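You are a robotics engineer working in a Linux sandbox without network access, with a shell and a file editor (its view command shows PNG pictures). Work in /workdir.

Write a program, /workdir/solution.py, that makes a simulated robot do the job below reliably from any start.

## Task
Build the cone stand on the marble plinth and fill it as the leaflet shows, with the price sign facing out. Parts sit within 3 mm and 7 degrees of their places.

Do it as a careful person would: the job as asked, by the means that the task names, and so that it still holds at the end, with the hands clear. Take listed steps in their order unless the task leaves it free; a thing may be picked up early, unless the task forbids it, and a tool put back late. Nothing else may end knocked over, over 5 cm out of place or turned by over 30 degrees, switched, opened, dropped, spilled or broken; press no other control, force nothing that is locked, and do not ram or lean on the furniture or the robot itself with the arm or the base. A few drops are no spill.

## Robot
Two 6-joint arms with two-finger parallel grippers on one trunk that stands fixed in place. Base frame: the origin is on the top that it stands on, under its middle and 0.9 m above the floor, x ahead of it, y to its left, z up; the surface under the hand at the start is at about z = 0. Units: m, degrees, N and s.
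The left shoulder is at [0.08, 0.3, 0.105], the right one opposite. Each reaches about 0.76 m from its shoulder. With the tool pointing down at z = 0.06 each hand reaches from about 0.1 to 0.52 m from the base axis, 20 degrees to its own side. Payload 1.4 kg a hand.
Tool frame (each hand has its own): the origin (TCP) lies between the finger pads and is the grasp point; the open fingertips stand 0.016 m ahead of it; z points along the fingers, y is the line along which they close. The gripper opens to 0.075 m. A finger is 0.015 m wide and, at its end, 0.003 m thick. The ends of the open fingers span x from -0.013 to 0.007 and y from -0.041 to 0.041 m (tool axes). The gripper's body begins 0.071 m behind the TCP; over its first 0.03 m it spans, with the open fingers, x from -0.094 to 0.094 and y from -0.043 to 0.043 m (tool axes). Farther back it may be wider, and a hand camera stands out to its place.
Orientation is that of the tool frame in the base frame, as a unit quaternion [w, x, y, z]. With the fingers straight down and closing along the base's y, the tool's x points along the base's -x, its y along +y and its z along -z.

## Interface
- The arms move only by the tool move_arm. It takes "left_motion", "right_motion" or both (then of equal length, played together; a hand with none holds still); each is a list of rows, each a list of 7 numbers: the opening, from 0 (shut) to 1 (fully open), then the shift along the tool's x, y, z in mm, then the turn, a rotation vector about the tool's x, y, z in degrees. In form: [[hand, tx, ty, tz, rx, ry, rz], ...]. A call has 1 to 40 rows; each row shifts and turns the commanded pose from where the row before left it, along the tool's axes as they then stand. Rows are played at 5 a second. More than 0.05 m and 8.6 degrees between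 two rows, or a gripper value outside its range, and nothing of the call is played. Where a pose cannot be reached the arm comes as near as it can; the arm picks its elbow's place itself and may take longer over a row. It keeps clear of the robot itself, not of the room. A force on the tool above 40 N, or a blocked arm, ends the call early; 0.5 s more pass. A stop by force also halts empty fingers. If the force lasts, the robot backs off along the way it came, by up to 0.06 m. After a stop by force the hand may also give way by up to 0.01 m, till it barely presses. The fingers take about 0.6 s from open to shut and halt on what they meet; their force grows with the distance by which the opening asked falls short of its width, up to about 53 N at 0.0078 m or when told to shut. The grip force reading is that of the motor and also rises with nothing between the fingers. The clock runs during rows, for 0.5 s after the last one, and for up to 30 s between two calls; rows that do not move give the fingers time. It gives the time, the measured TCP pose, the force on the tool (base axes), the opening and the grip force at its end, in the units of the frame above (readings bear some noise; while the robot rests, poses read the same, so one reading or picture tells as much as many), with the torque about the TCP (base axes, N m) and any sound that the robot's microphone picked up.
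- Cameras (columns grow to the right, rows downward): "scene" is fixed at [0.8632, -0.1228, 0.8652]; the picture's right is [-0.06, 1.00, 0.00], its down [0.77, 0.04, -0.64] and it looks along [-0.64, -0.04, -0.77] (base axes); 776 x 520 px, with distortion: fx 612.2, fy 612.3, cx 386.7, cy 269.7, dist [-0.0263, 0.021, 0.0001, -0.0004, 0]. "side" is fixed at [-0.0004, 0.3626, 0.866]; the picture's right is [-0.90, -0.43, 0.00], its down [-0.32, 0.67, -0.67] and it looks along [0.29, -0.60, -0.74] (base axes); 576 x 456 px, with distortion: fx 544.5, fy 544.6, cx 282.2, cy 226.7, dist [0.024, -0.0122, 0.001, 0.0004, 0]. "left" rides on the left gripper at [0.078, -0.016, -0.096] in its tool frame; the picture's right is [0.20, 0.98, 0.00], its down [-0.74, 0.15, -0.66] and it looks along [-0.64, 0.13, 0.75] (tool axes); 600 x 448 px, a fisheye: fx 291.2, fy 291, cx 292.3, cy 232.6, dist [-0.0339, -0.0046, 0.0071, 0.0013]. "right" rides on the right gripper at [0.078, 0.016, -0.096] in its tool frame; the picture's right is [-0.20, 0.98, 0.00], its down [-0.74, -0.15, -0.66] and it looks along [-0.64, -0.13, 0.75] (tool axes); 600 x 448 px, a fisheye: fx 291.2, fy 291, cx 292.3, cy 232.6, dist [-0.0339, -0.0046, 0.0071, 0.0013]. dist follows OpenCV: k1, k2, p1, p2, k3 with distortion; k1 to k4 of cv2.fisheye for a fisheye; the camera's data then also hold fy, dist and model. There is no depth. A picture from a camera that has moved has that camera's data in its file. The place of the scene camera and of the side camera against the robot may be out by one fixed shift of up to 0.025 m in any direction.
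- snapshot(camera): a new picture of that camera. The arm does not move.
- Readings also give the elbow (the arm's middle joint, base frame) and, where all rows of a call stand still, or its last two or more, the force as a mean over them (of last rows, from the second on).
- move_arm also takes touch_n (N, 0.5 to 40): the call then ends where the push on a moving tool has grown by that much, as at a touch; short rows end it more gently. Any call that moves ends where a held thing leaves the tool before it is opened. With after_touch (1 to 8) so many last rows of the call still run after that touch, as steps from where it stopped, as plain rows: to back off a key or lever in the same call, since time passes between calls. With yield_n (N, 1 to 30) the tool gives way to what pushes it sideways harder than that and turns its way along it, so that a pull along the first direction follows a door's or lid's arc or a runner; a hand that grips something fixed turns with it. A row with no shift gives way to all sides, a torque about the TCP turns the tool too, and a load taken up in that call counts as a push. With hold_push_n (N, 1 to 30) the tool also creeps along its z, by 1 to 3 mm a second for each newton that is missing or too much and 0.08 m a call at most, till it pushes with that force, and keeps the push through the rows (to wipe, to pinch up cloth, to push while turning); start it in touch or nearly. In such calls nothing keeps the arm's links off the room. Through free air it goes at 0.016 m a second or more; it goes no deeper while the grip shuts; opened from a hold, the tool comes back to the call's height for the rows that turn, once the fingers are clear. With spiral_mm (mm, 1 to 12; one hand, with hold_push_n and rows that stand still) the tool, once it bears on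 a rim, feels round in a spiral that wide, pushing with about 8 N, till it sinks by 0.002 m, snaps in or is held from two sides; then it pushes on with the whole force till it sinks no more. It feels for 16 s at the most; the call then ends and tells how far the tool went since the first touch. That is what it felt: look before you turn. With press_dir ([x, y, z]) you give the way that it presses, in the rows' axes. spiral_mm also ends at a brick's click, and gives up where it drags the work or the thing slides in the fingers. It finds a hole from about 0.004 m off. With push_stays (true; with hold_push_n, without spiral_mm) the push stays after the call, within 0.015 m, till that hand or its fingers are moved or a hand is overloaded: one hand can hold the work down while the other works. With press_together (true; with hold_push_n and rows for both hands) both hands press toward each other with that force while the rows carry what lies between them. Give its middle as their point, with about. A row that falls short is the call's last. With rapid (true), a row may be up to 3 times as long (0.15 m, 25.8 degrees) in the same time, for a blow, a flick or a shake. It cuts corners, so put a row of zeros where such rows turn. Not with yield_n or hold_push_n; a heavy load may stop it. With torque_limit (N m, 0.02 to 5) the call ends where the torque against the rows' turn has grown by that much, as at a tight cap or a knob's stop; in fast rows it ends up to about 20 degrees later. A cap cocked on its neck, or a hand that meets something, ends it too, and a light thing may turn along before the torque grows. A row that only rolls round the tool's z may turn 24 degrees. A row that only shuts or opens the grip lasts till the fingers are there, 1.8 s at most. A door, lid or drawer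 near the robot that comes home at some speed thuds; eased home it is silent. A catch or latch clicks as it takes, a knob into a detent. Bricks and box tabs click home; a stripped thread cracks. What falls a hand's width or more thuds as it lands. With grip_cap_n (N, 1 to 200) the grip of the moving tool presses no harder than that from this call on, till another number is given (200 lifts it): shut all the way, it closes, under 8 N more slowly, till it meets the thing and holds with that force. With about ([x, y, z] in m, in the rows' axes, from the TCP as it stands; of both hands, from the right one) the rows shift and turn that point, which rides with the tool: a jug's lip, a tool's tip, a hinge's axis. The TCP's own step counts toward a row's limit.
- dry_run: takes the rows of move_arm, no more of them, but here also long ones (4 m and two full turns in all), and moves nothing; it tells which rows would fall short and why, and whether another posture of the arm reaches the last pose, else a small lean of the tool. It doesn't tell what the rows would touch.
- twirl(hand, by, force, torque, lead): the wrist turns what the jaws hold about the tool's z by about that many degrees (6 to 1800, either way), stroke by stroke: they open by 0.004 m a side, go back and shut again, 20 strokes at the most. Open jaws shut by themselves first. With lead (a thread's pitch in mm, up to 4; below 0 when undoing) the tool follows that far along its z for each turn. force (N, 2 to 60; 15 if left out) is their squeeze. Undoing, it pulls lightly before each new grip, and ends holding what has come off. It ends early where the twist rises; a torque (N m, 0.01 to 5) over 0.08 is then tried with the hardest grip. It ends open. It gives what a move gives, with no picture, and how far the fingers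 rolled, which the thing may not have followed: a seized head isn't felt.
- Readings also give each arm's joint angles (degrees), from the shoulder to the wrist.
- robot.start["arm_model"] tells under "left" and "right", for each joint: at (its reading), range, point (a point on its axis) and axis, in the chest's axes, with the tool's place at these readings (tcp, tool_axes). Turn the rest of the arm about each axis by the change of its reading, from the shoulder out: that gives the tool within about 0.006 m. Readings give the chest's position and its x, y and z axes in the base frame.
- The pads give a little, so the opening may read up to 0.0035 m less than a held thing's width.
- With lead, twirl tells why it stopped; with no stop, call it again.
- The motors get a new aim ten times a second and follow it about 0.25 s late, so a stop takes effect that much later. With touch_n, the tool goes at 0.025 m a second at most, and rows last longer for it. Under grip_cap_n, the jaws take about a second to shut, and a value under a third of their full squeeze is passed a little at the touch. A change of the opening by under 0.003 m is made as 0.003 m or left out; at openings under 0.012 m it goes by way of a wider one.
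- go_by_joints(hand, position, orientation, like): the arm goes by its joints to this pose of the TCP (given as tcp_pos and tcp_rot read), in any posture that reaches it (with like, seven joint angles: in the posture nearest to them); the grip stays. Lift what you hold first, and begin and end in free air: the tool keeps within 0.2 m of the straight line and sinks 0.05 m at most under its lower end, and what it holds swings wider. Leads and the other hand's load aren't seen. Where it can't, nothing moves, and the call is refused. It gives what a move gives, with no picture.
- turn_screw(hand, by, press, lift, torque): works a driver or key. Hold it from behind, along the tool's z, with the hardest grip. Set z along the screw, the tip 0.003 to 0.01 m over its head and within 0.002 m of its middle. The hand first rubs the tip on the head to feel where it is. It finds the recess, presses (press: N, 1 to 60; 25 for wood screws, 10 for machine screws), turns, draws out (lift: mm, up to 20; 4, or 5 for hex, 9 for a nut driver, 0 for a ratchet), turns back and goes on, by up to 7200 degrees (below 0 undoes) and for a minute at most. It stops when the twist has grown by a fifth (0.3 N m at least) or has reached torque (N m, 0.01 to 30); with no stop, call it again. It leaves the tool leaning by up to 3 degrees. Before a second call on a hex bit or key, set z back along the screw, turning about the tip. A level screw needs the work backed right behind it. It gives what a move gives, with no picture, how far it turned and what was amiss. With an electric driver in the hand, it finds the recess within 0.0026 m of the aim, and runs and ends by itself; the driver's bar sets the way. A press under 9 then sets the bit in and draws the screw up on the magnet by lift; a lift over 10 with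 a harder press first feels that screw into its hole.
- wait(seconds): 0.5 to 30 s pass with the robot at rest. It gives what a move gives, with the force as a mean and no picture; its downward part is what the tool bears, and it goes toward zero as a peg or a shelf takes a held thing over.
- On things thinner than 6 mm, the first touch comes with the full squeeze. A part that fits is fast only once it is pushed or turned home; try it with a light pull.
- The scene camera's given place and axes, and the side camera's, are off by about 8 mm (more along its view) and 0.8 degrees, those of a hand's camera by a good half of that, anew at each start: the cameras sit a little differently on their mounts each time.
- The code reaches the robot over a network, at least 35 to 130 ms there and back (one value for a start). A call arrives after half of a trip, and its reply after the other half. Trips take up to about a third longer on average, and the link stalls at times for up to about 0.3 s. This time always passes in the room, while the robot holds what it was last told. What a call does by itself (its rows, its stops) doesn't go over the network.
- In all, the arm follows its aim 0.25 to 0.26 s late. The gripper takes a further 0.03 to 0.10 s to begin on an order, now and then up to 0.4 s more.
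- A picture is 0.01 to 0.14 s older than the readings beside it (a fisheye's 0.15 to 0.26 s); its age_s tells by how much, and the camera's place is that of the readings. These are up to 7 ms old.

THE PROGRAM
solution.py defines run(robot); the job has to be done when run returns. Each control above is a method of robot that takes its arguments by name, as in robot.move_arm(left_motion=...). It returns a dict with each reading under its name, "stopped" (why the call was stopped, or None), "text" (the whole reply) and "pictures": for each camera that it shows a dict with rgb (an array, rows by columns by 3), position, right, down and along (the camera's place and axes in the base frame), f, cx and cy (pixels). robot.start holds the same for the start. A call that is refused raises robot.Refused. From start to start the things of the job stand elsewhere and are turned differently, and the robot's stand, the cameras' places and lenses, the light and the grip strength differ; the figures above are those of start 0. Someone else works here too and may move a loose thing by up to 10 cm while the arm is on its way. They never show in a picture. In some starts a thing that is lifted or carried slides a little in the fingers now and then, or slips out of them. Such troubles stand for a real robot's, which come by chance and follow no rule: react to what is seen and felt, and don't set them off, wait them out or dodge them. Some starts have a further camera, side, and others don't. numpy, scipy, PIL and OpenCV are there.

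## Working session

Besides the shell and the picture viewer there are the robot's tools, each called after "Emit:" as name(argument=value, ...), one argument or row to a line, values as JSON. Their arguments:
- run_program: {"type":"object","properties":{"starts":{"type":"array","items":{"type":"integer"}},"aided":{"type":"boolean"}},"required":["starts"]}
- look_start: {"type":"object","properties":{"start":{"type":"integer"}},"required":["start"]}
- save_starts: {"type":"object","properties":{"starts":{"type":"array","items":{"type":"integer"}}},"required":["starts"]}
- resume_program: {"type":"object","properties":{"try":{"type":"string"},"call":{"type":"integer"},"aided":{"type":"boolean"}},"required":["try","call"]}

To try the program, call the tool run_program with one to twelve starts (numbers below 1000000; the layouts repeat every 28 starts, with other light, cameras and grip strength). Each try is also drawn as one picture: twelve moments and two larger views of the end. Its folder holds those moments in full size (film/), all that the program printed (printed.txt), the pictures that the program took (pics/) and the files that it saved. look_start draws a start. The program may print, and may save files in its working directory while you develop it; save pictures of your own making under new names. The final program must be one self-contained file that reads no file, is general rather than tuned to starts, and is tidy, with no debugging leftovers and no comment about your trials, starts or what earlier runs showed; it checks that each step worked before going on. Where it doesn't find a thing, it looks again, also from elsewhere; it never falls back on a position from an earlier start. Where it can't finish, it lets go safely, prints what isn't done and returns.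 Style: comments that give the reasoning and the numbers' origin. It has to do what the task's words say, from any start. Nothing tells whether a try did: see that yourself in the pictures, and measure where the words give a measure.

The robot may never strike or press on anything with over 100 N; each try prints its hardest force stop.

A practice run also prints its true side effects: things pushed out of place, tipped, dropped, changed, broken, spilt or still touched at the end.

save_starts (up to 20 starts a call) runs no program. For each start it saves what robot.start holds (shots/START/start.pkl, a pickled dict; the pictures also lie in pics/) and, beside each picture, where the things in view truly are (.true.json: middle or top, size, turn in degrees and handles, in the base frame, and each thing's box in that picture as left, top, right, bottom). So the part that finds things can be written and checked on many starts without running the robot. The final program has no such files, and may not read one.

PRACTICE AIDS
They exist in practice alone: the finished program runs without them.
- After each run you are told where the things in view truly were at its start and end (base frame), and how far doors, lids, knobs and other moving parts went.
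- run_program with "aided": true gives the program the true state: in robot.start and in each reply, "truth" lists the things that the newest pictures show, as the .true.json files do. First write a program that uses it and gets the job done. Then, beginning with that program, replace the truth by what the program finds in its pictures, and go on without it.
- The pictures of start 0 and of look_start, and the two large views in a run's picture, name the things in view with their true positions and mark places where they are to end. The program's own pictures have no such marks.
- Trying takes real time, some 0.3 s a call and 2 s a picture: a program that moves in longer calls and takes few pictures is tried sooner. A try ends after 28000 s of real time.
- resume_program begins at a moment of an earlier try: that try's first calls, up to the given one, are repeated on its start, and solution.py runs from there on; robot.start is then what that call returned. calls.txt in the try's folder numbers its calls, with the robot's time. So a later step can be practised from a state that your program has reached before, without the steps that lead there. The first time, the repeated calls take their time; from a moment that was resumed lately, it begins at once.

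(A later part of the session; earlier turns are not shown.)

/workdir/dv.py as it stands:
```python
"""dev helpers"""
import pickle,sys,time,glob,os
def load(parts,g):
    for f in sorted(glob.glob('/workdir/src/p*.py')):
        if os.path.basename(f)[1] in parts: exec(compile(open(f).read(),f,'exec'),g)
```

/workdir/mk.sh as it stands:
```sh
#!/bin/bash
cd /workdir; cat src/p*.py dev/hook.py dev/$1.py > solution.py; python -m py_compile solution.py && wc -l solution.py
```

```bash
cd /workdir; cat src/p7_job.py dev/hook.py dev/m3.py; cat fake.py; cat rp.py
```

```text
# ---------------------------------------------------------------- the job

def level(x, y, z, yaw_deg=0):
    return shift(x, y, z) @ turn(Z, yaw_deg * DEG)


class Seat:
    """A place for a thing, on a carrier or on the table. The thing comes down to it from above.

    stages: the heights at which the hand halts to look and to correct.
    releases: the heights at which it may let go, where there is no room to go all the way.
    depth: how long the tab and its slot overlap; 0 for a loose fit."""

    def __init__(self, carrier, local, depth=0, stages=(25, 6), releases=(0,)):
        self.carrier, self.local, self.depth, self.releases = carrier, local, depth, releases
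        self.stages = (depth + 16, depth + 3.5) if depth else stages

    @property
    def pose(self):
        return self.carrier.pose @ self.local if self.carrier else self.local


class Job(Mover):
    FOOT, TAB = 13, 18  # the lengths of the parts' lower tabs and of an upright's upper one
    CONE_GRIP = 14  # N; enough for a cone's weight, and gentle on its paper

    def __init__(self, robot):
        super().__init__(robot)
        new = self.scene.new
        upright, shelf, sign = upright_shape(), shelf_shape(), sign_shape()
        cones = [ConeShape(colour) for colour in (RED, YELLOW, GREEN)]
        standard_grasps(upright, shelf, sign, cones)
        self.plinth = new('plinth', plinth_shape(), flat=True)
        self.parts_board = new('parts board', parts_board_shape(), flat=True)
        self.cone_board = new('cone board', cone_board_shape(), flat=True)
        self.leaflet = new('leaflet', leaflet_shape(), flat=True)
        self.shelf = new('shelf', shelf)
        self.uprights = [new(f'{which} upright', upright) for which in ('first', 'second')]
        self.sign = new('price sign', sign)
        self.cones = [new(f'{name} cone', shape) for name, shape in zip(('red', 'yellow', 'green'), cones)]
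        new('bottle cap', cap_shape(), flat=True)
        self.holder = [level(70, 10, HOLDER_TOP, 90), level(70, -80, HOLDER_TOP, 90), level(70, 100, HOLDER_TOP)]
        self.shelf.put(self.parts_board, level(-50, 0, HOLDER_TOP + 4, 90), spread(1, 1))
        for part, slot, foot in zip([*self.uprights, self.sign], self.holder, [UPRIGHT_FOOT, UPRIGHT_FOOT, SIGN_FOOT]):
            part.put(self.parts_board, shift(0, 0, -foot) @ slot, spread(1, 1))

        shelf_z = PLINTH_TOP - UPRIGHT_FOOT + UPRIGHT_SHOULDER + 4
        self.end_slots = [Seat(self.plinth, level(x, ROW_Y, PLINTH_TOP - UPRIGHT_FOOT, 90), self.FOOT)
                          for x in (-SLOT_X, SLOT_X)]
        self.seats = {self.shelf: Seat(self.plinth, level(0, ROW_Y, shelf_z), self.TAB),
                      self.sign: Seat(self.plinth, level(0, SIGN_Y, PLINTH_TOP - SIGN_FOOT), self.FOOT, releases=(0, 7))}
        for cone, x in zip(self.cones, (-CONE_PITCH, 0, CONE_PITCH)):
            self.seats[cone] = Seat(self.plinth, level(x, ROW_Y, 67), stages=(96, 30), releases=(3, 14))

    # ---- getting to know the table and the arms

    def explore(self):
        """Finds all things. Until then the hands stay above the tallest loose thing, and short of
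        the far side, where the leaflet and the bottle stand."""
        self.scene.keep_out = [Solid([[(150, 0), (900, 0), (900, 280), (575, 280), (490, 140), (150, 140)]], 2000, ON_EDGE)]
        for arm in self.arms:  # leaning the upper arm back lifts the hand straight off what lies under it
            postures = np.linspace(arm.q, arm.q - [0, 26 * DEG, 0, 0, 0, 0], 8)[1:]
            self.play(arm, link_frames(SHOULDERS[arm.side], postures)[:, 6])
        for arm in self.arms:
            self.park(arm)
        self.look(self.scene.overview)
        wanted = [self.plinth, self.parts_board, self.cone_board, self.leaflet, *self.cones]
        spots = itertools.cycle(self.SPOTS)
        for count in range(3 * len(self.SPOTS)):
            open_ = [thing for thing in wanted if not thing.confirmed or thing.misses]
            if not open_:
                self.scene.keep_out = [block((200, 2000, 230), (740, 0, 115))]
                return
            found = [thing for thing in open_ if thing.known and not thing.misses]
            self.survey(found[count % len(found)].pose[:2, 3] if found and count % 4 < 3 else next(spots))
        raise Trouble('not found: ' + ', '.join(thing.name for thing in open_))

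    def calibrate(self):
        """Lets each arm look at the plinth and at its own board from the most telling postures."""
        for arm in self.arms[::-1]:
            self.park(self.other(arm))
            board = min(self.parts_board, self.cone_board, key=lambda board: norm((board.pose - arm.base)[:2, 3]))
            for things in [[self.plinth]] * 4 + [[board, *self.scene.cargo(board)]] * 3:
                self.inspect(arm, things, (170, 330))

    # ---- choosing how to bring a thing to its seat

    def prospects(self, arm, thing, seat, tools, widths):
        """For each grasp: the merit of leaving the thing at a seat, the tool's pose, and the release."""
        planner = Planner(self.scene, arm, [thing], alone=True)
        merits, poses = zip(*(planner.best_tools(thing.shape, shift(0, 0, release) @ seat.pose, tools, widths,
                                                 LEAVING, seat.stages[0] - release) for release in seat.releases))
        merits = np.array(merits) - 2 * np.arange(len(merits))[:, None]
        best, each = merits.argmax(0), np.arange(len(tools))
        return merits[best, each], np.array(poses)[best, each], np.array(seat.releases)[best]

    def stopovers(self, thing):
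        """Seats where a thing can be left and taken anew: free slots of the holder, then bare spots."""
        others = [(solid, inv(frame)) for solid, frame in self.scene.solids([thing])]
        if thing is self.sign or thing in self.uprights:
            foot, slots = (SIGN_FOOT, self.holder) if thing is self.sign else (UPRIGHT_FOOT, self.holder[:2])
            for slot, way in itertools.product(slots, (EYE, HALF_TURN)[:1 + (thing is self.sign)]):
                if all(norm((part.local - slot)[:2, 3]) > 20 for part in self.scene.cargo(self.parts_board) if part is not thing):
                    yield Seat(self.parts_board, shift(0, 0, -foot) @ slot @ way, self.FOOT)
        boards = self.parts_board, self.cone_board
        for _ in range(1500):
            rests = thing.shape.rests[:1] if thing in self.cones else thing.shape.rests
            T = level(RANDOM.uniform(170, 470), RANDOM.uniform(*(board.pose[1, 3] for board in boards)), 0,
                      RANDOM.uniform(0, 360)) @ RANDOM.choice(rests)
            balls = moved_balls(T, thing.shape.balls)
            on = [board for board in boards if (abs(moved(inv(board.pose), balls[:, :3])[:, :2]) < [122, 132]).all()]
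            floors = [board.shape.solids[0] for board in on]
            T, balls = shift(0, 0, BOARD_TOP * len(on)) @ T, balls + [0, 0, BOARD_TOP * len(on), 0]
            if all((solid.distance(moved(back, balls[:, :3])) > balls[:, 3] + 20).all()
                   for solid, back in others if not any(solid is floor for floor in floors)):
                yield Seat(None, T, releases=(1.5,))

    def plan(self, thing, goal, stopovers=()):
        """The best (score, arm, grasp, tool pose, seat) to go on with: straight to the goal if
        that leaves room enough, or else to a stopover from which another grasp gets there."""
        grasps = thing.shape.grasps

        def all_grasps(seat):
            return {arm: self.prospects(arm, thing, seat, grasps.tools, grasps.widths)[0] for arm in self.arms}

        def score(merit):
            return np.minimum(merit, 4) + 0.3 * (merit - grasps.costs * 2)

        def first_leg(seat, merits):
            if thing.held:
                arm = thing.carrier
                merit = self.prospects(arm, thing, seat, inv(thing.local)[None], np.array([arm.gap]))[0][0]
                return min(merit, 4) + 0.3 * merit + 2, arm, None, None, seat
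            options = []
            for arm, (merit, tools) in taking.items():
                scores = score(np.minimum(merit, merits[arm]))
                options.append((scores.max(), arm, scores.argmax(), tools[scores.argmax()], seat))
            return max(options, key=lambda option: option[0])

        if not thing.held:
            taking = {arm: Planner(self.scene, arm, [thing], alone=True).best_tools(
                thing.shape, thing.pose, grasps.tools, grasps.widths, TAKING, self.lift(thing)) for arm in self.arms}
            bar = max(score(merit).max() for merit, _ in taking.values())
        else:
            bar = np.inf
        leaving = all_grasps(goal)
        best = first_leg(goal, leaving)
        bar = min(bar, max(score(merit).max() for merit in leaving.values()), 5) - 3
        for count, seat in enumerate(itertools.islice(stopovers, 40)):
            if best[0] > bar - count / 10:
                break
            there = all_grasps(seat)
            onward = max(score(np.minimum(there[arm], leaving[arm])).max() for arm in self.arms)
            first = first_leg(seat, there)
            if min(first[0], onward) - 2 > best[0]:
                best = min(first[0], onward) - 2, *first[1:]
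        return best

    def lift(self, thing):
        """How far a thing goes straight up before it is carried off."""
        if thing.carrier is self.plinth:
            return self.seats[thing].stages[0] if thing in self.seats else 30
        return 28

    # ---- taking and leaving

    def pick(self, arm, thing, grasp, tool):
        width = thing.shape.grasps.widths[grasp]
        relative = inv(thing.pose) @ tool
        rise = self.lift(thing)
        self.park(self.other(arm))
        self.set_gap(arm, opening(width, TAKING))
        self.travel(arm, arm.posture(tool @ shift(0, 0, -BACK_OFF)))
        self.look(arm.camera, [thing])
        tips = np.array([(0, -width / 2, 10), (0, width / 2, 10)])
        try:
            for back, tolerance in ((25, 2), (0, 1.2)):
                if thing.misses or norm(step_between(tool, thing.pose @ relative)[:3]) > 12:
                    raise Trouble(f'the {thing.name} is no longer where it was')
                self.steer(arm, lambda: thing.pose @ relative @ shift(0, 0, -back), tips, tolerance, [thing])
            before = thing.pose
            self.set_gap(arm, 0, grip_cap_n=self.CONE_GRIP if thing in self.cones else 200)
            if not max(width - 8, 2) < arm.gap < width + 5:
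                raise Trouble(f'the fingers did not close on the {thing.name}')
        except Trouble:
            self.set_gap(arm, opening(width, TAKING))
            self.withdraw(arm)
            raise
        # The pads centre and square the thing; only what is off within their plane stays so.
        off = step_between(before @ relative, arm.pose) * [1, 0, 1, 0, 1, 0]
        thing.put(arm, inv(relative @ motion(off)), spread((1, 1, 1), (2, 1.5, 2)))
        arm.held = thing
        self.glide(arm, shift(0, 0, rise) @ arm.pose, 4)
        self.look(arm.camera, [thing])

    def withdraw(self, arm):
        self.relax(arm)
        self.glide(arm, arm.pose @ shift(0, 0, -BACK_OFF))

    def place(self, arm, thing, seat):
        _, tool, release = (each[0] for each in self.prospects(arm, thing, seat, inv(thing.local)[None], np.array([arm.gap])))
        turned = inv(seat.pose) @ shift(0, 0, -release) @ tool @ thing.local  # the symmetry that was chosen
        subjects = [thing] + [seat.carrier] * bool(seat.carrier)

        def aim(height):
            return shift(0, 0, height) @ seat.pose @ turned @ inv(thing.local)

        def come_to(height, tolerance):
            points = thing.shape.balls[:, :3]
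            heights = moved(seat.pose @ turned, points)[:, 2]
            self.steer(arm, lambda: aim(height), moved(thing.local, points[heights < heights.min() + 5]), tolerance, subjects)
            if any(each.misses > 1 for each in subjects):
                raise Trouble(f'the {thing.name} or its seat is not where it should be')

        self.travel(arm, arm.posture(aim(seat.stages[0])))
        self.look(arm.camera, subjects)
        if not seat.depth:
            for height in seat.stages:
                come_to(height, 2)
            self.glide(arm, aim(release), 4)
        else:
            for attempt in range(6):
                if attempt and not self.watcher:
                    self.watch(arm, thing, seat)
                come_to(seat.stages[0], 2)
                come_to(seat.stages[1], 0.7)
                self.glide(arm, aim(release - 1 if release else -8), 3)
                if attempt >= 2 and (arm.pose - aim(release))[2, 3] > 3:
                    self.play(arm, [], hold_push_n=10, spiral_mm=4, press_dir=(-arm.pose[2, :3]).tolist())
                self.relax(arm)
                thing.loosen(thing.leeway / 4)
                for each in {arm, self.watcher or arm}:
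                    self.look(each.camera, subjects)
                if self.offset(thing, seat.pose)[0] < release + 3:
                    break
                self.glide(arm, shift(0, 0, seat.stages[0] - (arm.pose - aim(0))[2, 3]) @ arm.pose, 4)
                arm.strain(1.5)
            else:
                raise Trouble(f'the {thing.name} does not go into its place')
        thing.hand_over(seat.carrier, spread((1.5, 1.5, 3), 3))
        thing.local = shift(0, 0, -release) @ thing.local
        arm.held = None
        self.set_gap(arm, opening(max(arm.gap, 6), LEAVING))
        self.withdraw(arm)
        self.look(arm.camera, [thing])

    def watch(self, arm, thing, seat):
        """Brings the other hand's camera to where it sees both the held thing and its seat."""
        if self.inspect(self.other(arm), [thing, seat.carrier], (170, 300)):
            self.watcher = self.other(arm)

    def offset(self, thing, place):
        """How far (mm) and by what angle a thing is from a place, up to its symmetries."""
        steps = np.array([step_between(place @ symmetry, thing.pose) for symmetry in thing.shape.symmetries])
        if thing in self.cones:
            steps[:, 5] = 0
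        return norm(steps[0, :3]), norm(steps[:, 3:], axis=1).min()

    def sits(self, thing):
        """Whether it is in its place, with a margin for what the pictures may be off."""
        if not thing.known or thing.held or thing.misses or thing not in self.seats:
            return False
        distance, angle = self.offset(thing, self.seats[thing].pose)
        return distance < (5 if thing in self.cones else 2.2) and angle < 5 * DEG

    def bring(self, thing):
        """Brings a thing to its seat, whatever goes amiss on the way, and sees it sit there."""
        goal, seat = self.seats[thing], None
        for attempt in range(14):
            try:
                if not thing.held:
                    self.locate(thing)
                    if self.sits(thing):
                        return
                    score, arm, grasp, tool, seat = self.plan(thing, goal, self.stopovers(thing))
                    if score < -12:
                        raise Trouble(f'no grasp brings the {thing.name} on')
                    self.pick(arm, thing, grasp, tool)
                score, arm, _, _, seat = self.plan(thing, goal, itertools.chain([seat], self.stopovers(thing)))
                self.place(arm, thing, seat)
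            except Trouble as trouble:
                print(trouble)
        raise Trouble(f'the {thing.name} is not in its place')

    def build(self):
        self.explore()
        self.calibrate()
        free = list(self.uprights)
        while free:
            taken = [self.seats[upright] for upright in self.uprights if upright not in free]
            pairs = [(upright, slot) for upright in free for slot in self.end_slots if slot not in taken]
            upright, self.seats[upright] = max(pairs, key=lambda pair: self.plan(*pair)[0])
            self.bring(upright)
            free.remove(upright)
        self.bring(self.shelf)
        red, yellow, green = self.cones
        for cone in (yellow, red, green):
            self.bring(cone)
        self.bring(self.sign)
        for arm in self.arms:
            self.park(arm)


# ======== development only
import pickle, time, traceback
np.set_printoptions(precision=1, suppress=True, linewidth=200)
LOG = []
class Spy:
    def __init__(s, robot): s.r = robot; s.start = robot.start; s.Refused = robot.Refused; s.n = 0; s.truth = robot.start.get('truth'); s.job = None; s.last = robot.start
    def __getattr__(s, name):
        def call(**kw):
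            e = dict(n=s.n + 1, call=name, kw=kw)
            if s.job:
                e['cmd'] = {a.side: a.command for a in s.job.arms}; e['err'] = {a.side: a.errors.copy() for a in s.job.arms}
                e['things'] = {t.name: (getattr(t.carrier, 'name', None) or getattr(t.carrier, 'side', None), t.local, t.pose) for t in s.job.scene.things if t.known}
                e['gap'] = {a.side: a.gap for a in s.job.arms}; e['q'] = {a.side: a.q for a in s.job.arms}; e['over'] = s.job.scene.overview.local
                if name == 'snapshot': e['cov'] = s.job.scene.belief.cov.astype(np.float64)
            r = getattr(s.r, name)(**kw); s.n += 1
            if r.get('truth'): s.truth = r['truth']
            if 'clock' in r: s.last = r
            e['r'] = {k: v for k, v in r.items() if k != 'arm_model'}
            LOG.append(e)
            if name != 'dry_run' and name != 'snapshot':
                ex = [l for l in r['text'].split('\n') if not l.startswith(('left_', 'right_', 'chest', 'clock', 'right joints', 'left joints'))]
                if ex: print('   #%d TEXT' % s.n, ex)
            return r
        return call
def say(*a): print('#%d %.0fs' % (SPY.n, SPY.last['clock']), *a, flush=True)
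_fit, _track, _detect, _look = Scene.fit, Scene.track, Scene.detect, Mover.look
FITS = []; NOTES = []
def fit_(s, p, t, *a):
    f = _fit(s, p, t, *a); f.thing = t; f.sur = s.belief.surprise(p.camera, t, f) if f.expected >= 12 and t.known else -1; FITS.append(f); return f
def short(t): return ''.join(w[:2] for w in t.name.split())
def track_(s, p, t, insist):
    FITS.clear(); m = t.misses; r = _track(s, p, t, insist)
    if FITS and (insist or FITS[0].expected >= 20 and (len(FITS) > 1 or t.name == 'plinth')): NOTES.append(short(t) + ('+' if r else '-' if t.misses > m else '?') + '>'.join('%d/%d(%.0f)' % (f.matched, f.expected, f.sur) for f in FITS))
    return r
def detect_(s, p, t, *a):
    FITS.clear(); r = _detect(s, p, t, *a)
    if r: NOTES.append('DET[%s %s %s]' % (short(t), t.pose[:3, 3], max(('%d/%d' % (f.matched, f.expected) for f in FITS if f.thing is t), key=lambda x: eval(x + '.001'))))
    return r
def vec(A, B): return step_between(A, B) / spread(1, 1)
def look_(s, cam, *a):
    NOTES.clear(); r = _look(s, cam, *a)
    for arm in s.arms:
        if arm.held:
            t = arm.held; T, cov = s.scene.belief.doubt(s.plinth, t)
            if getattr(t, 'first', None) is None or t.first[0] != s.picks: t.first = (s.picks, t.local); NOTES.append('local %s' % t.local[:3, 3])
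            NOTES.append('| slid %s sd %s' % (vec(inv(t.first[1]), inv(t.local)), np.sqrt(np.diag(cov)) / spread(1, 1)))
            if t in s.seats and s.offset(t, s.seats[t].pose)[0] < 110:
                NOTES.append('at %s' % min((vec(s.seats[t].pose, t.pose @ y) for y in t.shape.symmetries), key=lambda v: norm(v[3:])))
    say('look', cam.name[0], *NOTES); return r
Scene.fit, Scene.track, Scene.detect, Mover.look = fit_, track_, detect_, look_
Job.picks = 0
def wrap(name, before, after=None):
    f = getattr(Job, name)
    def g(s, *a, **k):
        t0 = time.process_time()
        if before: before(s, *a, **k)
        r = f(s, *a, **k)
        if after: after(s, r, time.process_time() - t0, *a, **k)
        return r
    setattr(Job, name, g)
def on_pick(s, arm, t, g, tool):
    s.picks += 1; G = t.shape.grasps
    say('PICK', t.name, arm.side, 'at', t.pose[:3, 3], 'grasp', G.tools[g][:3, 3], 'y', G.tools[g][:3, 1], 'z', G.tools[g][:3, 2], 'w', G.widths[g], 'tool z', tool[:3, 2])
wrap('pick', on_pick, lambda s, r, dt, arm, t, *a: say('  held gap %.1f grip %.0f' % (arm.gap, SPY.last[arm.side + '_grip_force'])))
wrap('place', lambda s, arm, t, seat: say('PLACE', t.name, 'goal' if seat is s.seats.get(t) else 'stopover', seat.pose[:3, 3]))
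wrap('plan', None, lambda s, r, dt, t, goal, *a: say('plan', t.name, '%.1f' % r[0], r[1].side, 'direct' if r[4] is goal else 'via', '%.0fs' % dt))
wrap('sits', None, lambda s, r, dt, t: t.known and t in s.seats and s.offset(t, s.seats[t].pose)[0] < 40 and say('sits', t.name, r, min((vec(s.seats[t].pose, t.pose @ y) for y in t.shape.symmetries), key=lambda v: norm(v[3:]))))
wrap('calibrate', lambda s: say('CALIBRATE'), lambda s, r, dt: show(s))
def show(job):
    for a in job.arms: print(a.side, *[str(np.round(x, 2).tolist()) for x in (a.errors / np.r_[spread(1, 1), [DEG] * 18, spread(1, 1)]).reshape(5, 6)])
    print('  ', *['%s %s' % (short(t), t.pose[:3, 3]) for t in job.scene.things if t.known])
def run(robot):
    global SPY
    SPY = Spy(robot); t0 = time.time()
    try:
        job = Job(SPY); SPY.job = job
        main(job)
    except Exception: traceback.print_exc(file=__import__('sys').stdout)
    finally:
        if SPY.job: show(SPY.job)
        print('real %.0f s, cpu %.0f s' % (time.time() - t0, time.process_time()))
        pickle.dump(dict(start=robot.start, log=LOG), open('log.pkl', 'wb'))
def main(job):
    job.build()
"""kinematic fake robot with blank pictures, to shake out bugs"""
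import pickle,numpy as np,sys
import solution as S
class Fake:
    class Refused(Exception): pass
    def __init__(s,n):
        s.start=pickle.load(open(f'shots/{n}/start.pkl','rb'));s.r=dict(s.start);sc=S.Scene(s.start);s.T={a.side:a.read for a in sc.arms}
    def move_arm(s,**kw):
        for h in s.T:
            for row in kw.get(h+'_motion',[]):
                assert np.linalg.norm(row[1:4])<50 and np.linalg.norm(row[4:])<8.6,row
                s.T[h]=s.T[h]@S.motion(np.array(row[1:])*S.spread(1,1));s.r[h+'_finger_gap']=row[0]*.075;s.r['clock']+=.2
            x,y,z,w=S.Rotation.from_matrix(s.T[h][:3,:3]).as_quat();s.r[h+'_tcp_rot']=[w,x,y,z];s.r[h+'_tcp_pos']=s.T[h][:3,3]/1000
        s.r['text']='';return dict(s.r)
    def snapshot(s,camera): return dict(pictures=s.start['pictures'],text='',stopped=None)
if __name__=='__main__':
    import os;f=Fake(int(sys.argv[1]));os.chdir('/tmp');S.run(f)
"""offline replay of a log"""
from dv import *
load('1234567',globals())
from mont import mont
from tr import truth
np.set_printoptions(precision=1,suppress=True,linewidth=190)
def overlay(job,arm,rgb,sc=1.0,things=None):
    S=job.scene;cam=arm.camera
    im=cv2.resize(np.ascontiguousarray(rgb[...,::-1]),None,fx=sc,fy=sc,interpolation=cv2.INTER_CUBIC)
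    for t in things or S.things:
        if not t.known: continue
        pick=S.visible(cam,cam.pose,t.shape,t.pose,S.solids([t]),S.robot_balls())
        if not len(pick): continue
        T=inv(cam.pose)@t.pose;P=t.shape.outline(inv(T)[:3,3],pick)[0]
        for u in cam.project(moved(T,P)): cv2.circle(im,tuple(((u+.5)*sc).astype(int).tolist()),1,(255,255,0),-1)
    return im
def readlog(run): return pickle.load(open(glob.glob(f'/workdir/runs/{run}/log.pkl')[0],'rb'))
def pics(run):
    return [(e['n'],e['kw']['camera'],e['r']['pictures'][e['kw']['camera']]['rgb']) for e in readlog(run)['log'] if e['call']=='snapshot']
```

```bash
cd /workdir; ./mk.sh m3; export OMP_NUM_THREADS=1 OPENBLAS_NUM_THREADS=1; timeout 100 python fake.py 0 2>&1 | head -40; python -m pyflakes solution.py 2>&1 | head; ls runs
```

```text
1815 solution.py
   #1 TEXT ['']
   #2 TEXT ['']
   #3 TEXT ['']
   #4 TEXT ['']
   #5 TEXT ['']
#6 17s look s DET[pl [ 261.7 -116.3    0. ] 170/170] DET[pabo [ 279.3 -468.8   -0. ] 109/120] DET[cobo [445.1 163.4  -0. ] 131/145] DET[reco [352.  248.1  26.4] 49/58] DET[yeco [317.2  47.3  26.7] 87/96] DET[grco [470.5  93.   17.4] 81/87]
   #7 TEXT ['']
#8 24s look r pl?24/168(19)>20/170(7) yeco-0/79(0)>0/79(0) grco-0/58(0)>0/58(0)
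   #9 TEXT ['']
   #10 TEXT ['']
#11 32s look r pl?25/84(7)>29/86(5) pabo-9/92(6)>14/94(20) sh?9/182(4)>10/112(9) fiup-0/83(0)>14/111(35) seup-0/87(0)>0/87(0) prsi?16/155(11)>33/154(73)
   #12 TEXT ['']
   #13 TEXT ['']
   #14 TEXT ['']
#15 45s look l cobo-16/128(5)>16/126(5) reco-0/95(0)>0/95(0) yeco-0/38(0)>0/38(0) DET[boca [ 77.8 245.6  -0. ] 27/40]
   #16 TEXT ['']
   #17 TEXT ['']
   #18 TEXT ['']
#19 61s look r pl?12/108(17)>8/108(22) cobo?41/134(26)>44/138(26) reco-0/45(0)>0/44(0) yeco-0/102(0)>0/102(0) grco-0/60(0)>0/60(0)
   #20 TEXT ['']
#21 68s look r pl?18/168(5)>23/169(11) pabo-6/57(1)>7/58(2) cobo?45/135(27)>48/136(35) sh?35/138(21)>10/31(20) fiup-0/87(0)>0/86(0) seup-0/87(0)>0/87(0) reco-0/64(0)>0/63(0) yeco-0/105(0)>0/105(0) grco-0/66(0)>0/69(0)
   #22 TEXT ['']
   #23 TEXT ['']
#24 79s look r pl?11/170(11)>22/170(10) cobo?10/68(5)>7/79(4) sh?18/82(10)>12/72(7) yeco-0/74(0)>0/74(0) grco-0/63(0)>0/63(0)
   #25 TEXT ['']
#26 85s look r pl?16/165(11)>15/165(12) cobo?46/119(45)>48/121(63) sh?8/76(2)>10/77(4) fiup-0/47(0)>0/48(0) seup-0/87(0)>0/87(0) reco-0/61(0)>0/61(0) yeco-0/102(0)>0/102(0) grco-0/66(0)>0/66(0)
   #27 TEXT ['']
#28 88s look r pl?32/134(10)>37/127(46) pabo-3/52(1)>2/52(1) cobo?49/142(48)>52/144(52) sh?25/134(3)>24/134(3) reco-6/102(8)>8/102(4) yeco-0/102(0)>0/102(0) grco-0/69(0)>0/69(0)
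   #29 TEXT ['']
#30 91s look r pl?14/162(5)>10/163(4) cobo?12/117(5)>16/106(11) reco-1/51(1)>1/50(1) yeco-0/102(0)>0/102(0) grco-0/66(0)>0/66(0)
   #31 TEXT ['']
#32 93s look r pl?13/167(4)>11/167(6) pabo-0/46(0)>0/46(0) cobo?47/140(49)>58/138(46) sh?41/174(28)>49/191(7) fiup-0/41(0)>0/41(0) prsi?33/158(38)>75/158(176) yeco-0/72(0)>0/70(0) grco-0/46(0)>0/46(0)
   #33 TEXT ['']
#34 96s look r pl?27/154(17)>29/156(20) cobo?11/115(2)>13/119(3) reco-8/74(3)>8/75(3) yeco-0/105(0)>0/105(0) grco-0/66(0)>0/66(0)
   #35 TEXT ['']
   #36 TEXT ['']
#37 110s look r pl?17/84(25)>19/86(25) pabo?32/103(43)>32/103(36) sh?19/193(5)>28/195(3) fiup-0/53(0)>0/53(0) seup-0/52(0)>0/52(0) prsi-0/108(0)>0/109(0)
   #38 TEXT ['']
#39 114s look r pl?5/150(6)>9/162(10) cobo-21/119(12)>16/119(11) yeco-0/69(0)>0/68(0) grco-0/68(0)>0/69(0)
   #40 TEXT ['']
python3.13: No module named pyflakes
002_start1
004_start0
005_start18
006_start18
007_start18
008_start0
008_start21
008_start27
008_start5
009_start11
009_start3
```

Emit:
run_program(
  starts=[0,5],
  aided=true,
)

```text
start 0: the program ran to its end; ended at 1787 s after 703 calls; force stops 0; side effects: none; picture: runs/010_start0/film.png
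truly, at the start (base frame, m): marble plinth middle [0.265, -0.119, 0.011], turned -13.0 degrees; pink upright middle [0.203, -0.527, 0.054], turned -2.0 degrees; pink upright middle [0.293, -0.531, 0.054], turned -2.0 degrees; white holed shelf middle [0.288, -0.41, 0.028], turned -3.0 degrees; price sign middle [0.383, -0.535, 0.036], turned -93.0 degrees; red snack cone middle [0.357, 0.244, 0.027], turned -139.0 degrees; yellow snack cone middle [0.322, 0.045, 0.027], turned 119.0 degrees; green snack cone middle [0.478, 0.083, 0.027], turned -173.0 degrees; water bottle cap middle [0.382, 0.312, 0.007], turned -90.0 degrees; wooden cone board middle [0.447, 0.159, 0.03], turned -92.0 degrees; wooden parts board middle [0.286, -0.46, 0.012], turned -92.0 degrees; water bottle middle [0.678, 0.204, 0.106], turned -98.0 degrees; purple mug middle [0.622, -0.598, 0.046], turned -33.0 degrees
truly, at the end (base frame, m): marble plinth middle [0.265, -0.119, 0.011], turned -13.0 degrees; pink upright middle [0.156, -0.078, 0.052], turned 77.0 degrees; pink upright middle [0.38, -0.133, 0.052], turned 76.0 degrees; white holed shelf middle [0.269, -0.106, 0.082], turned -14.0 degrees; price sign middle [0.256, -0.158, 0.034], turned -13.0 degrees; red snack cone middle [0.202, -0.089, 0.075], turned -139.0 degrees; yellow snack cone middle [0.267, -0.105, 0.075], turned 0.0 degrees; green snack cone middle [0.334, -0.12, 0.075], turned -134.0 degrees; wooden parts board middle [0.286, -0.46, 0.012], turned -92.0 degrees; water bottle cap middle [0.382, 0.312, 0.007], turned -90.0 degrees
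(2) grco+65/76(0) | slid [ 0.5  0.  -0.4  0.   0.  -0. ] sd [0.3 0.5 0.5 0.3 0.2 2.2] at [ 1.3 -1.1 30.3  0.1 -0.  -0.2]
#658 1672s look r pl+42/51(1) grco+51/72(2)
#661 1685s look r pl+87/93(2) grco+57/71(1)
#661 1685s sits green cone True [-0.3  1.   4.8 -0.9  0.2  0. ]
#664 1695s look r prsi+111/138(5)
#664 1695s plan price sign 6.8 right direct 0s
#664 1695s PICK price sign right at [ 386.6 -529.3   36.9] grasp [ 0.  -2.1 19.1] y [-1. -0. -0.] z [ 0.   0.7 -0.7] w 57.0 tool z [ 0.7 -0.  -0.7]
#667 1702s look r prsi+98/138(1)
#669 1703s look r prsi+96/138(2)
#673 1708s look r prsi+99/138(0)
#676 1712s look r prsi+95/128(3) local [10.9 -0.2 14.3] | slid [ 0.  0.  0. -0.  0. -0.] sd [0.6 1.  0.5 0.7 0.3 1. ]
#676 1712s   held gap 57.0 grip 53
#676 1712s plan price sign 8.8 right direct 0s
#676 1712s PLACE price sign goal [ 251.8 -156.4   35.3]
#679 1725s look r pl+91/101(4) prsi+83/131(7) | slid [ 1.3  0.2  0.3  0.9 -3.2  0.9] sd [0.2 0.6 0.2 1.  0.3 1.2] at [ 5.6  6.9 31.5 -3.9 -0.2  0.7]
#682 1728s look r pl+99/104(1) prsi?76/130(1)>72/130(3)>69/128(5) | slid [ 1.3  0.2  0.3  0.9 -3.2  0.9] sd [0.3 0.6 0.2 1.  0.4 1.2] at [-0.7 -0.9 27.9 -0.2  0.2  0.3]
#685 1731s look r pl+90/101(1) prsi+92/130(1) | slid [ 1.3  0.3  0.4  1.5 -3.1  1.4] sd [0.2 0.5 0.2 0.8 0.3 0.9] at [ 0.7  0.2 16.3  0.3  0.1  0.6]
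#688 1735s look r pl+49/58(0) prsi-37/109(5)>52/115(22)>52/116(20) | slid [ 1.3  0.3  0.4  1.5 -3.1  1.4] sd [0.8 0.9 0.8 1.8 1.6 1.8] at [ 0.5  1.2  0.1 -0.6  0.7 -0.6]
#692 1740s look r pl+94/98(1) prsi+90/138(15)
#695 1754s look r pl+41/44(1) prsi-56/138(58)>52/124(85)>51/130(89)
#698 1764s look s pl+89/96(1) prsi+50/77(29)>67/71(65)
#701 1775s look r pl+47/74(2) prsi+85/139(1)
#701 1775s sits price sign True [-1.  -0.5 -0.3  0.5 -0.  -0.3]
right [-4.9, -1.3, -2.12, -0.06, -1.07, 0.84] [0.58, 0.06, -0.26, -0.94, -0.07, 2.66] [0.0, 0.06, 0.07, 0.34, 0.69, 0.0] [-0.0, 0.0, -0.0, -0.0, -0.0, 0.0] [-5.42, -0.7, 1.75, 0.32, 0.04, -0.02]
left [6.48, -0.1, -3.81, 0.22, -1.13, 0.69] [0.48, 0.38, 0.41, 4.47, -0.18, 0.06] [0.0, 0.04, 0.03, 0.63, 0.58, 0.0] [0.0, 0.0, -0.0, -0.0, -0.0, 0.0] [-0.34, 0.86, 3.14, -0.2, 0.09, 0.21]
   pl [ 260.3 -116.9    0.3] pabo [ 288.1 -457.6   -0.2] cobo [437.2 165.8  -0.1] le [ 529.8 -237.5   -0. ] sh [ 263.1 -103.2   82.3] fiup [ 375.5 -127.6   52.7] seup [150.7 -78.3  52.4] prsi [ 250.7 -156.2   35. ] reco [196.5 -88.7  72.9] yeco [ 261.6 -102.9   72.7] grco [ 329.3 -116.8   72.8] boca [368.3 317.5  -0. ]
real 2503 s, cpu 135 s

start 5: the program ran to its end; ended at 1553 s after 572 calls; force stops 0; side effects: none; picture: runs/010_start5/film.png
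truly, at the start (base frame, m): marble plinth middle [0.211, -0.15, 0.011], turned -94.0 degrees; pink upright middle [0.191, -0.521, 0.054], turned -4.0 degrees; pink upright middle [0.281, -0.527, 0.054], turned -4.0 degrees; white holed shelf middle [0.28, -0.406, 0.028], turned -4.0 degrees; price sign middle [0.371, -0.533, 0.036], turned -94.0 degrees; red snack cone middle [0.279, 0.099, 0.027], turned 88.0 degrees; yellow snack cone middle [0.353, 0.229, 0.027], turned -95.0 degrees; green snack cone middle [0.471, 0.052, 0.027], turned -166.0 degrees; water bottle cap middle [0.382, 0.312, 0.007], turned -90.0 degrees; leaflet middle [0.527, -0.248, 0.133], turned -94.0 degrees; wooden cone board middle [0.393, 0.14, 0.03], turned -89.0 degrees; wooden parts board middle [0.276, -0.456, 0.012], turned -94.0 degrees; water bottle middle [0.678, 0.204, 0.106], turned -98.0 degrees; zested lime middle [0.73, -0.36, 0.027], turned -159.0 degrees; small black dish middle [0.755, -0.375, 0.015], turned -90.0 degrees; purple mug middle [0.661, -0.579, 0.046], turned 18.0 degrees
truly, at the end (base frame, m): marble plinth middle [0.211, -0.15, 0.011], turned -94.0 degrees; pink upright middle [0.217, -0.266, 0.052], turned -4.0 degrees; pink upright middle [0.234, -0.036, 0.052], turned -3.0 degrees; white holed shelf middle [0.226, -0.151, 0.082], turned 86.0 degrees; price sign middle [0.371, -0.533, 0.036], turned -94.0 degrees; red snack cone middle [0.231, -0.082, 0.075], turned -55.0 degrees; yellow snack cone middle [0.225, -0.151, 0.075], turned 111.0 degrees; green snack cone middle [0.493, 0.054, 0.027], turned -143.0 degrees; leaflet middle [0.527, -0.248, 0.133], turned -94.0 degrees; wooden cone board middle [0.393, 0.14, 0.03], turned -89.0 degrees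; wooden parts board middle [0.276, -0.456, 0.012], turned -94.0 degrees; water bottle cap middle [0.382, 0.312, 0.007], turned -90.0 degrees
t at [232.2 -75.7  73.1] grasp [ 1.5  0.  46.6] y [-0. -1. -0.] z [-0.5  0.  -0.9] w 55.0 tool z [ 0.1  0.4 -0.9]
#538 1474s look r reco+35/48(0) yeco?18/31(0)>21/36(3)
something is in the way of the right hand
#545 1487s look r pl+89/101(0) reco+44/59(0)
#545 1487s sits red cone False [-1.   0.1  5.8 -0.5 -2.9 -0. ]
#545 1487s plan red cone 6.3 right direct 1s
#545 1487s PICK red cone right at [232.2 -75.8  73.1] grasp [ 1.5  0.  46.6] y [-0. -1. -0.] z [-0.5  0.  -0.9] w 55.0 tool z [ 0.1  0.4 -0.9]
#548 1495s look r reco+34/49(0) yeco?14/28(1)>17/52(2)
something is in the way of the right hand
#555 1513s look r pl+111/125(4) reco+69/80(1)
#555 1513s sits red cone False [-1.   0.1  5.8 -0.5 -2.9 -0. ]
#555 1513s plan red cone 6.3 right direct 1s
#555 1513s PICK red cone right at [232.2 -75.6  73. ] grasp [ 1.5  0.  46.6] y [-0. -1. -0.] z [-0.5  0.  -0.9] w 55.0 tool z [ 0.1  0.4 -0.9]
#559 1525s look r reco+33/49(0) yeco?16/31(0)>17/56(2)
something is in the way of the right hand
#565 1537s look r pl+48/60(1) reco+50/66(1)
#565 1537s sits red cone False [-1.   0.1  5.7 -0.5 -2.9 -0. ]
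#565 1537s plan red cone 6.3 right direct 1s
#565 1537s PICK red cone right at [232.3 -75.7  73. ] grasp [ 1.5  0.  46.6] y [-0. -1. -0.] z [-0.5  0.  -0.9] w 55.0 tool z [ 0.1  0.4 -0.9]
#568 1546s look r reco+35/49(0)
something is in the way of the right hand
Traceback (most recent call last):
  File "solution.py", line 1808, in run
    main(job)
    ~~~~^^^^^
  File "solution.py", line 1815, in main
    job.build()
    ~~~~~~~~~^^
  File "solution.py", line 1726, in build
    self.bring(cone)
    ~~~~~~~~~~^^^^^^
  File "solution.py", line 1711, in bring
    raise Trouble(f'the {thing.name} is not in its place')
<run_path>.Trouble: the red cone is not in its place
right [-8.96, 1.27, -0.32, 0.03, -0.71, 0.99] [0.69, -0.16, -0.33, -3.84, -0.4, -0.6] [0.0, 0.08, 0.07, 0.12, 0.53, 0.0] [0.0, 0.0, 0.0, 0.0, 0.0, 0.0] [3.1, 6.7, 1.58, 0.2, 0.03, -0.04]
left [4.8, 2.05, -4.03, 0.32, -0.87, 0.98] [0.68, 0.45, -0.82, 3.37, -0.87, -3.05] [0.0, 0.04, 0.11, 0.37, 0.54, 0.0] [-0.0, -0.0, 0.0, 0.0, -0.0, 0.0] [4.25, -3.19, 1.63, -0.28, 0.27, 0.29]
   pl [ 215.  -144.     0.3] pabo [ 286.8 -450.2   -0.2] cobo [390.6 151.1  -0.1] le [ 532.6 -234.     0. ] sh [ 229.4 -144.2   82.4] fiup [234.3 -29.6  52.7] seup [ 223.5 -259.6   52.8] prsi [ 384.  -524.7   37. ] reco [232.3 -75.7  73. ] yeco [ 229.  -144.3   73.2] grco [491.1  64.8  27.1] boca [374.9 322.9  -0. ]
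real 2051 s, cpu 118 s
```

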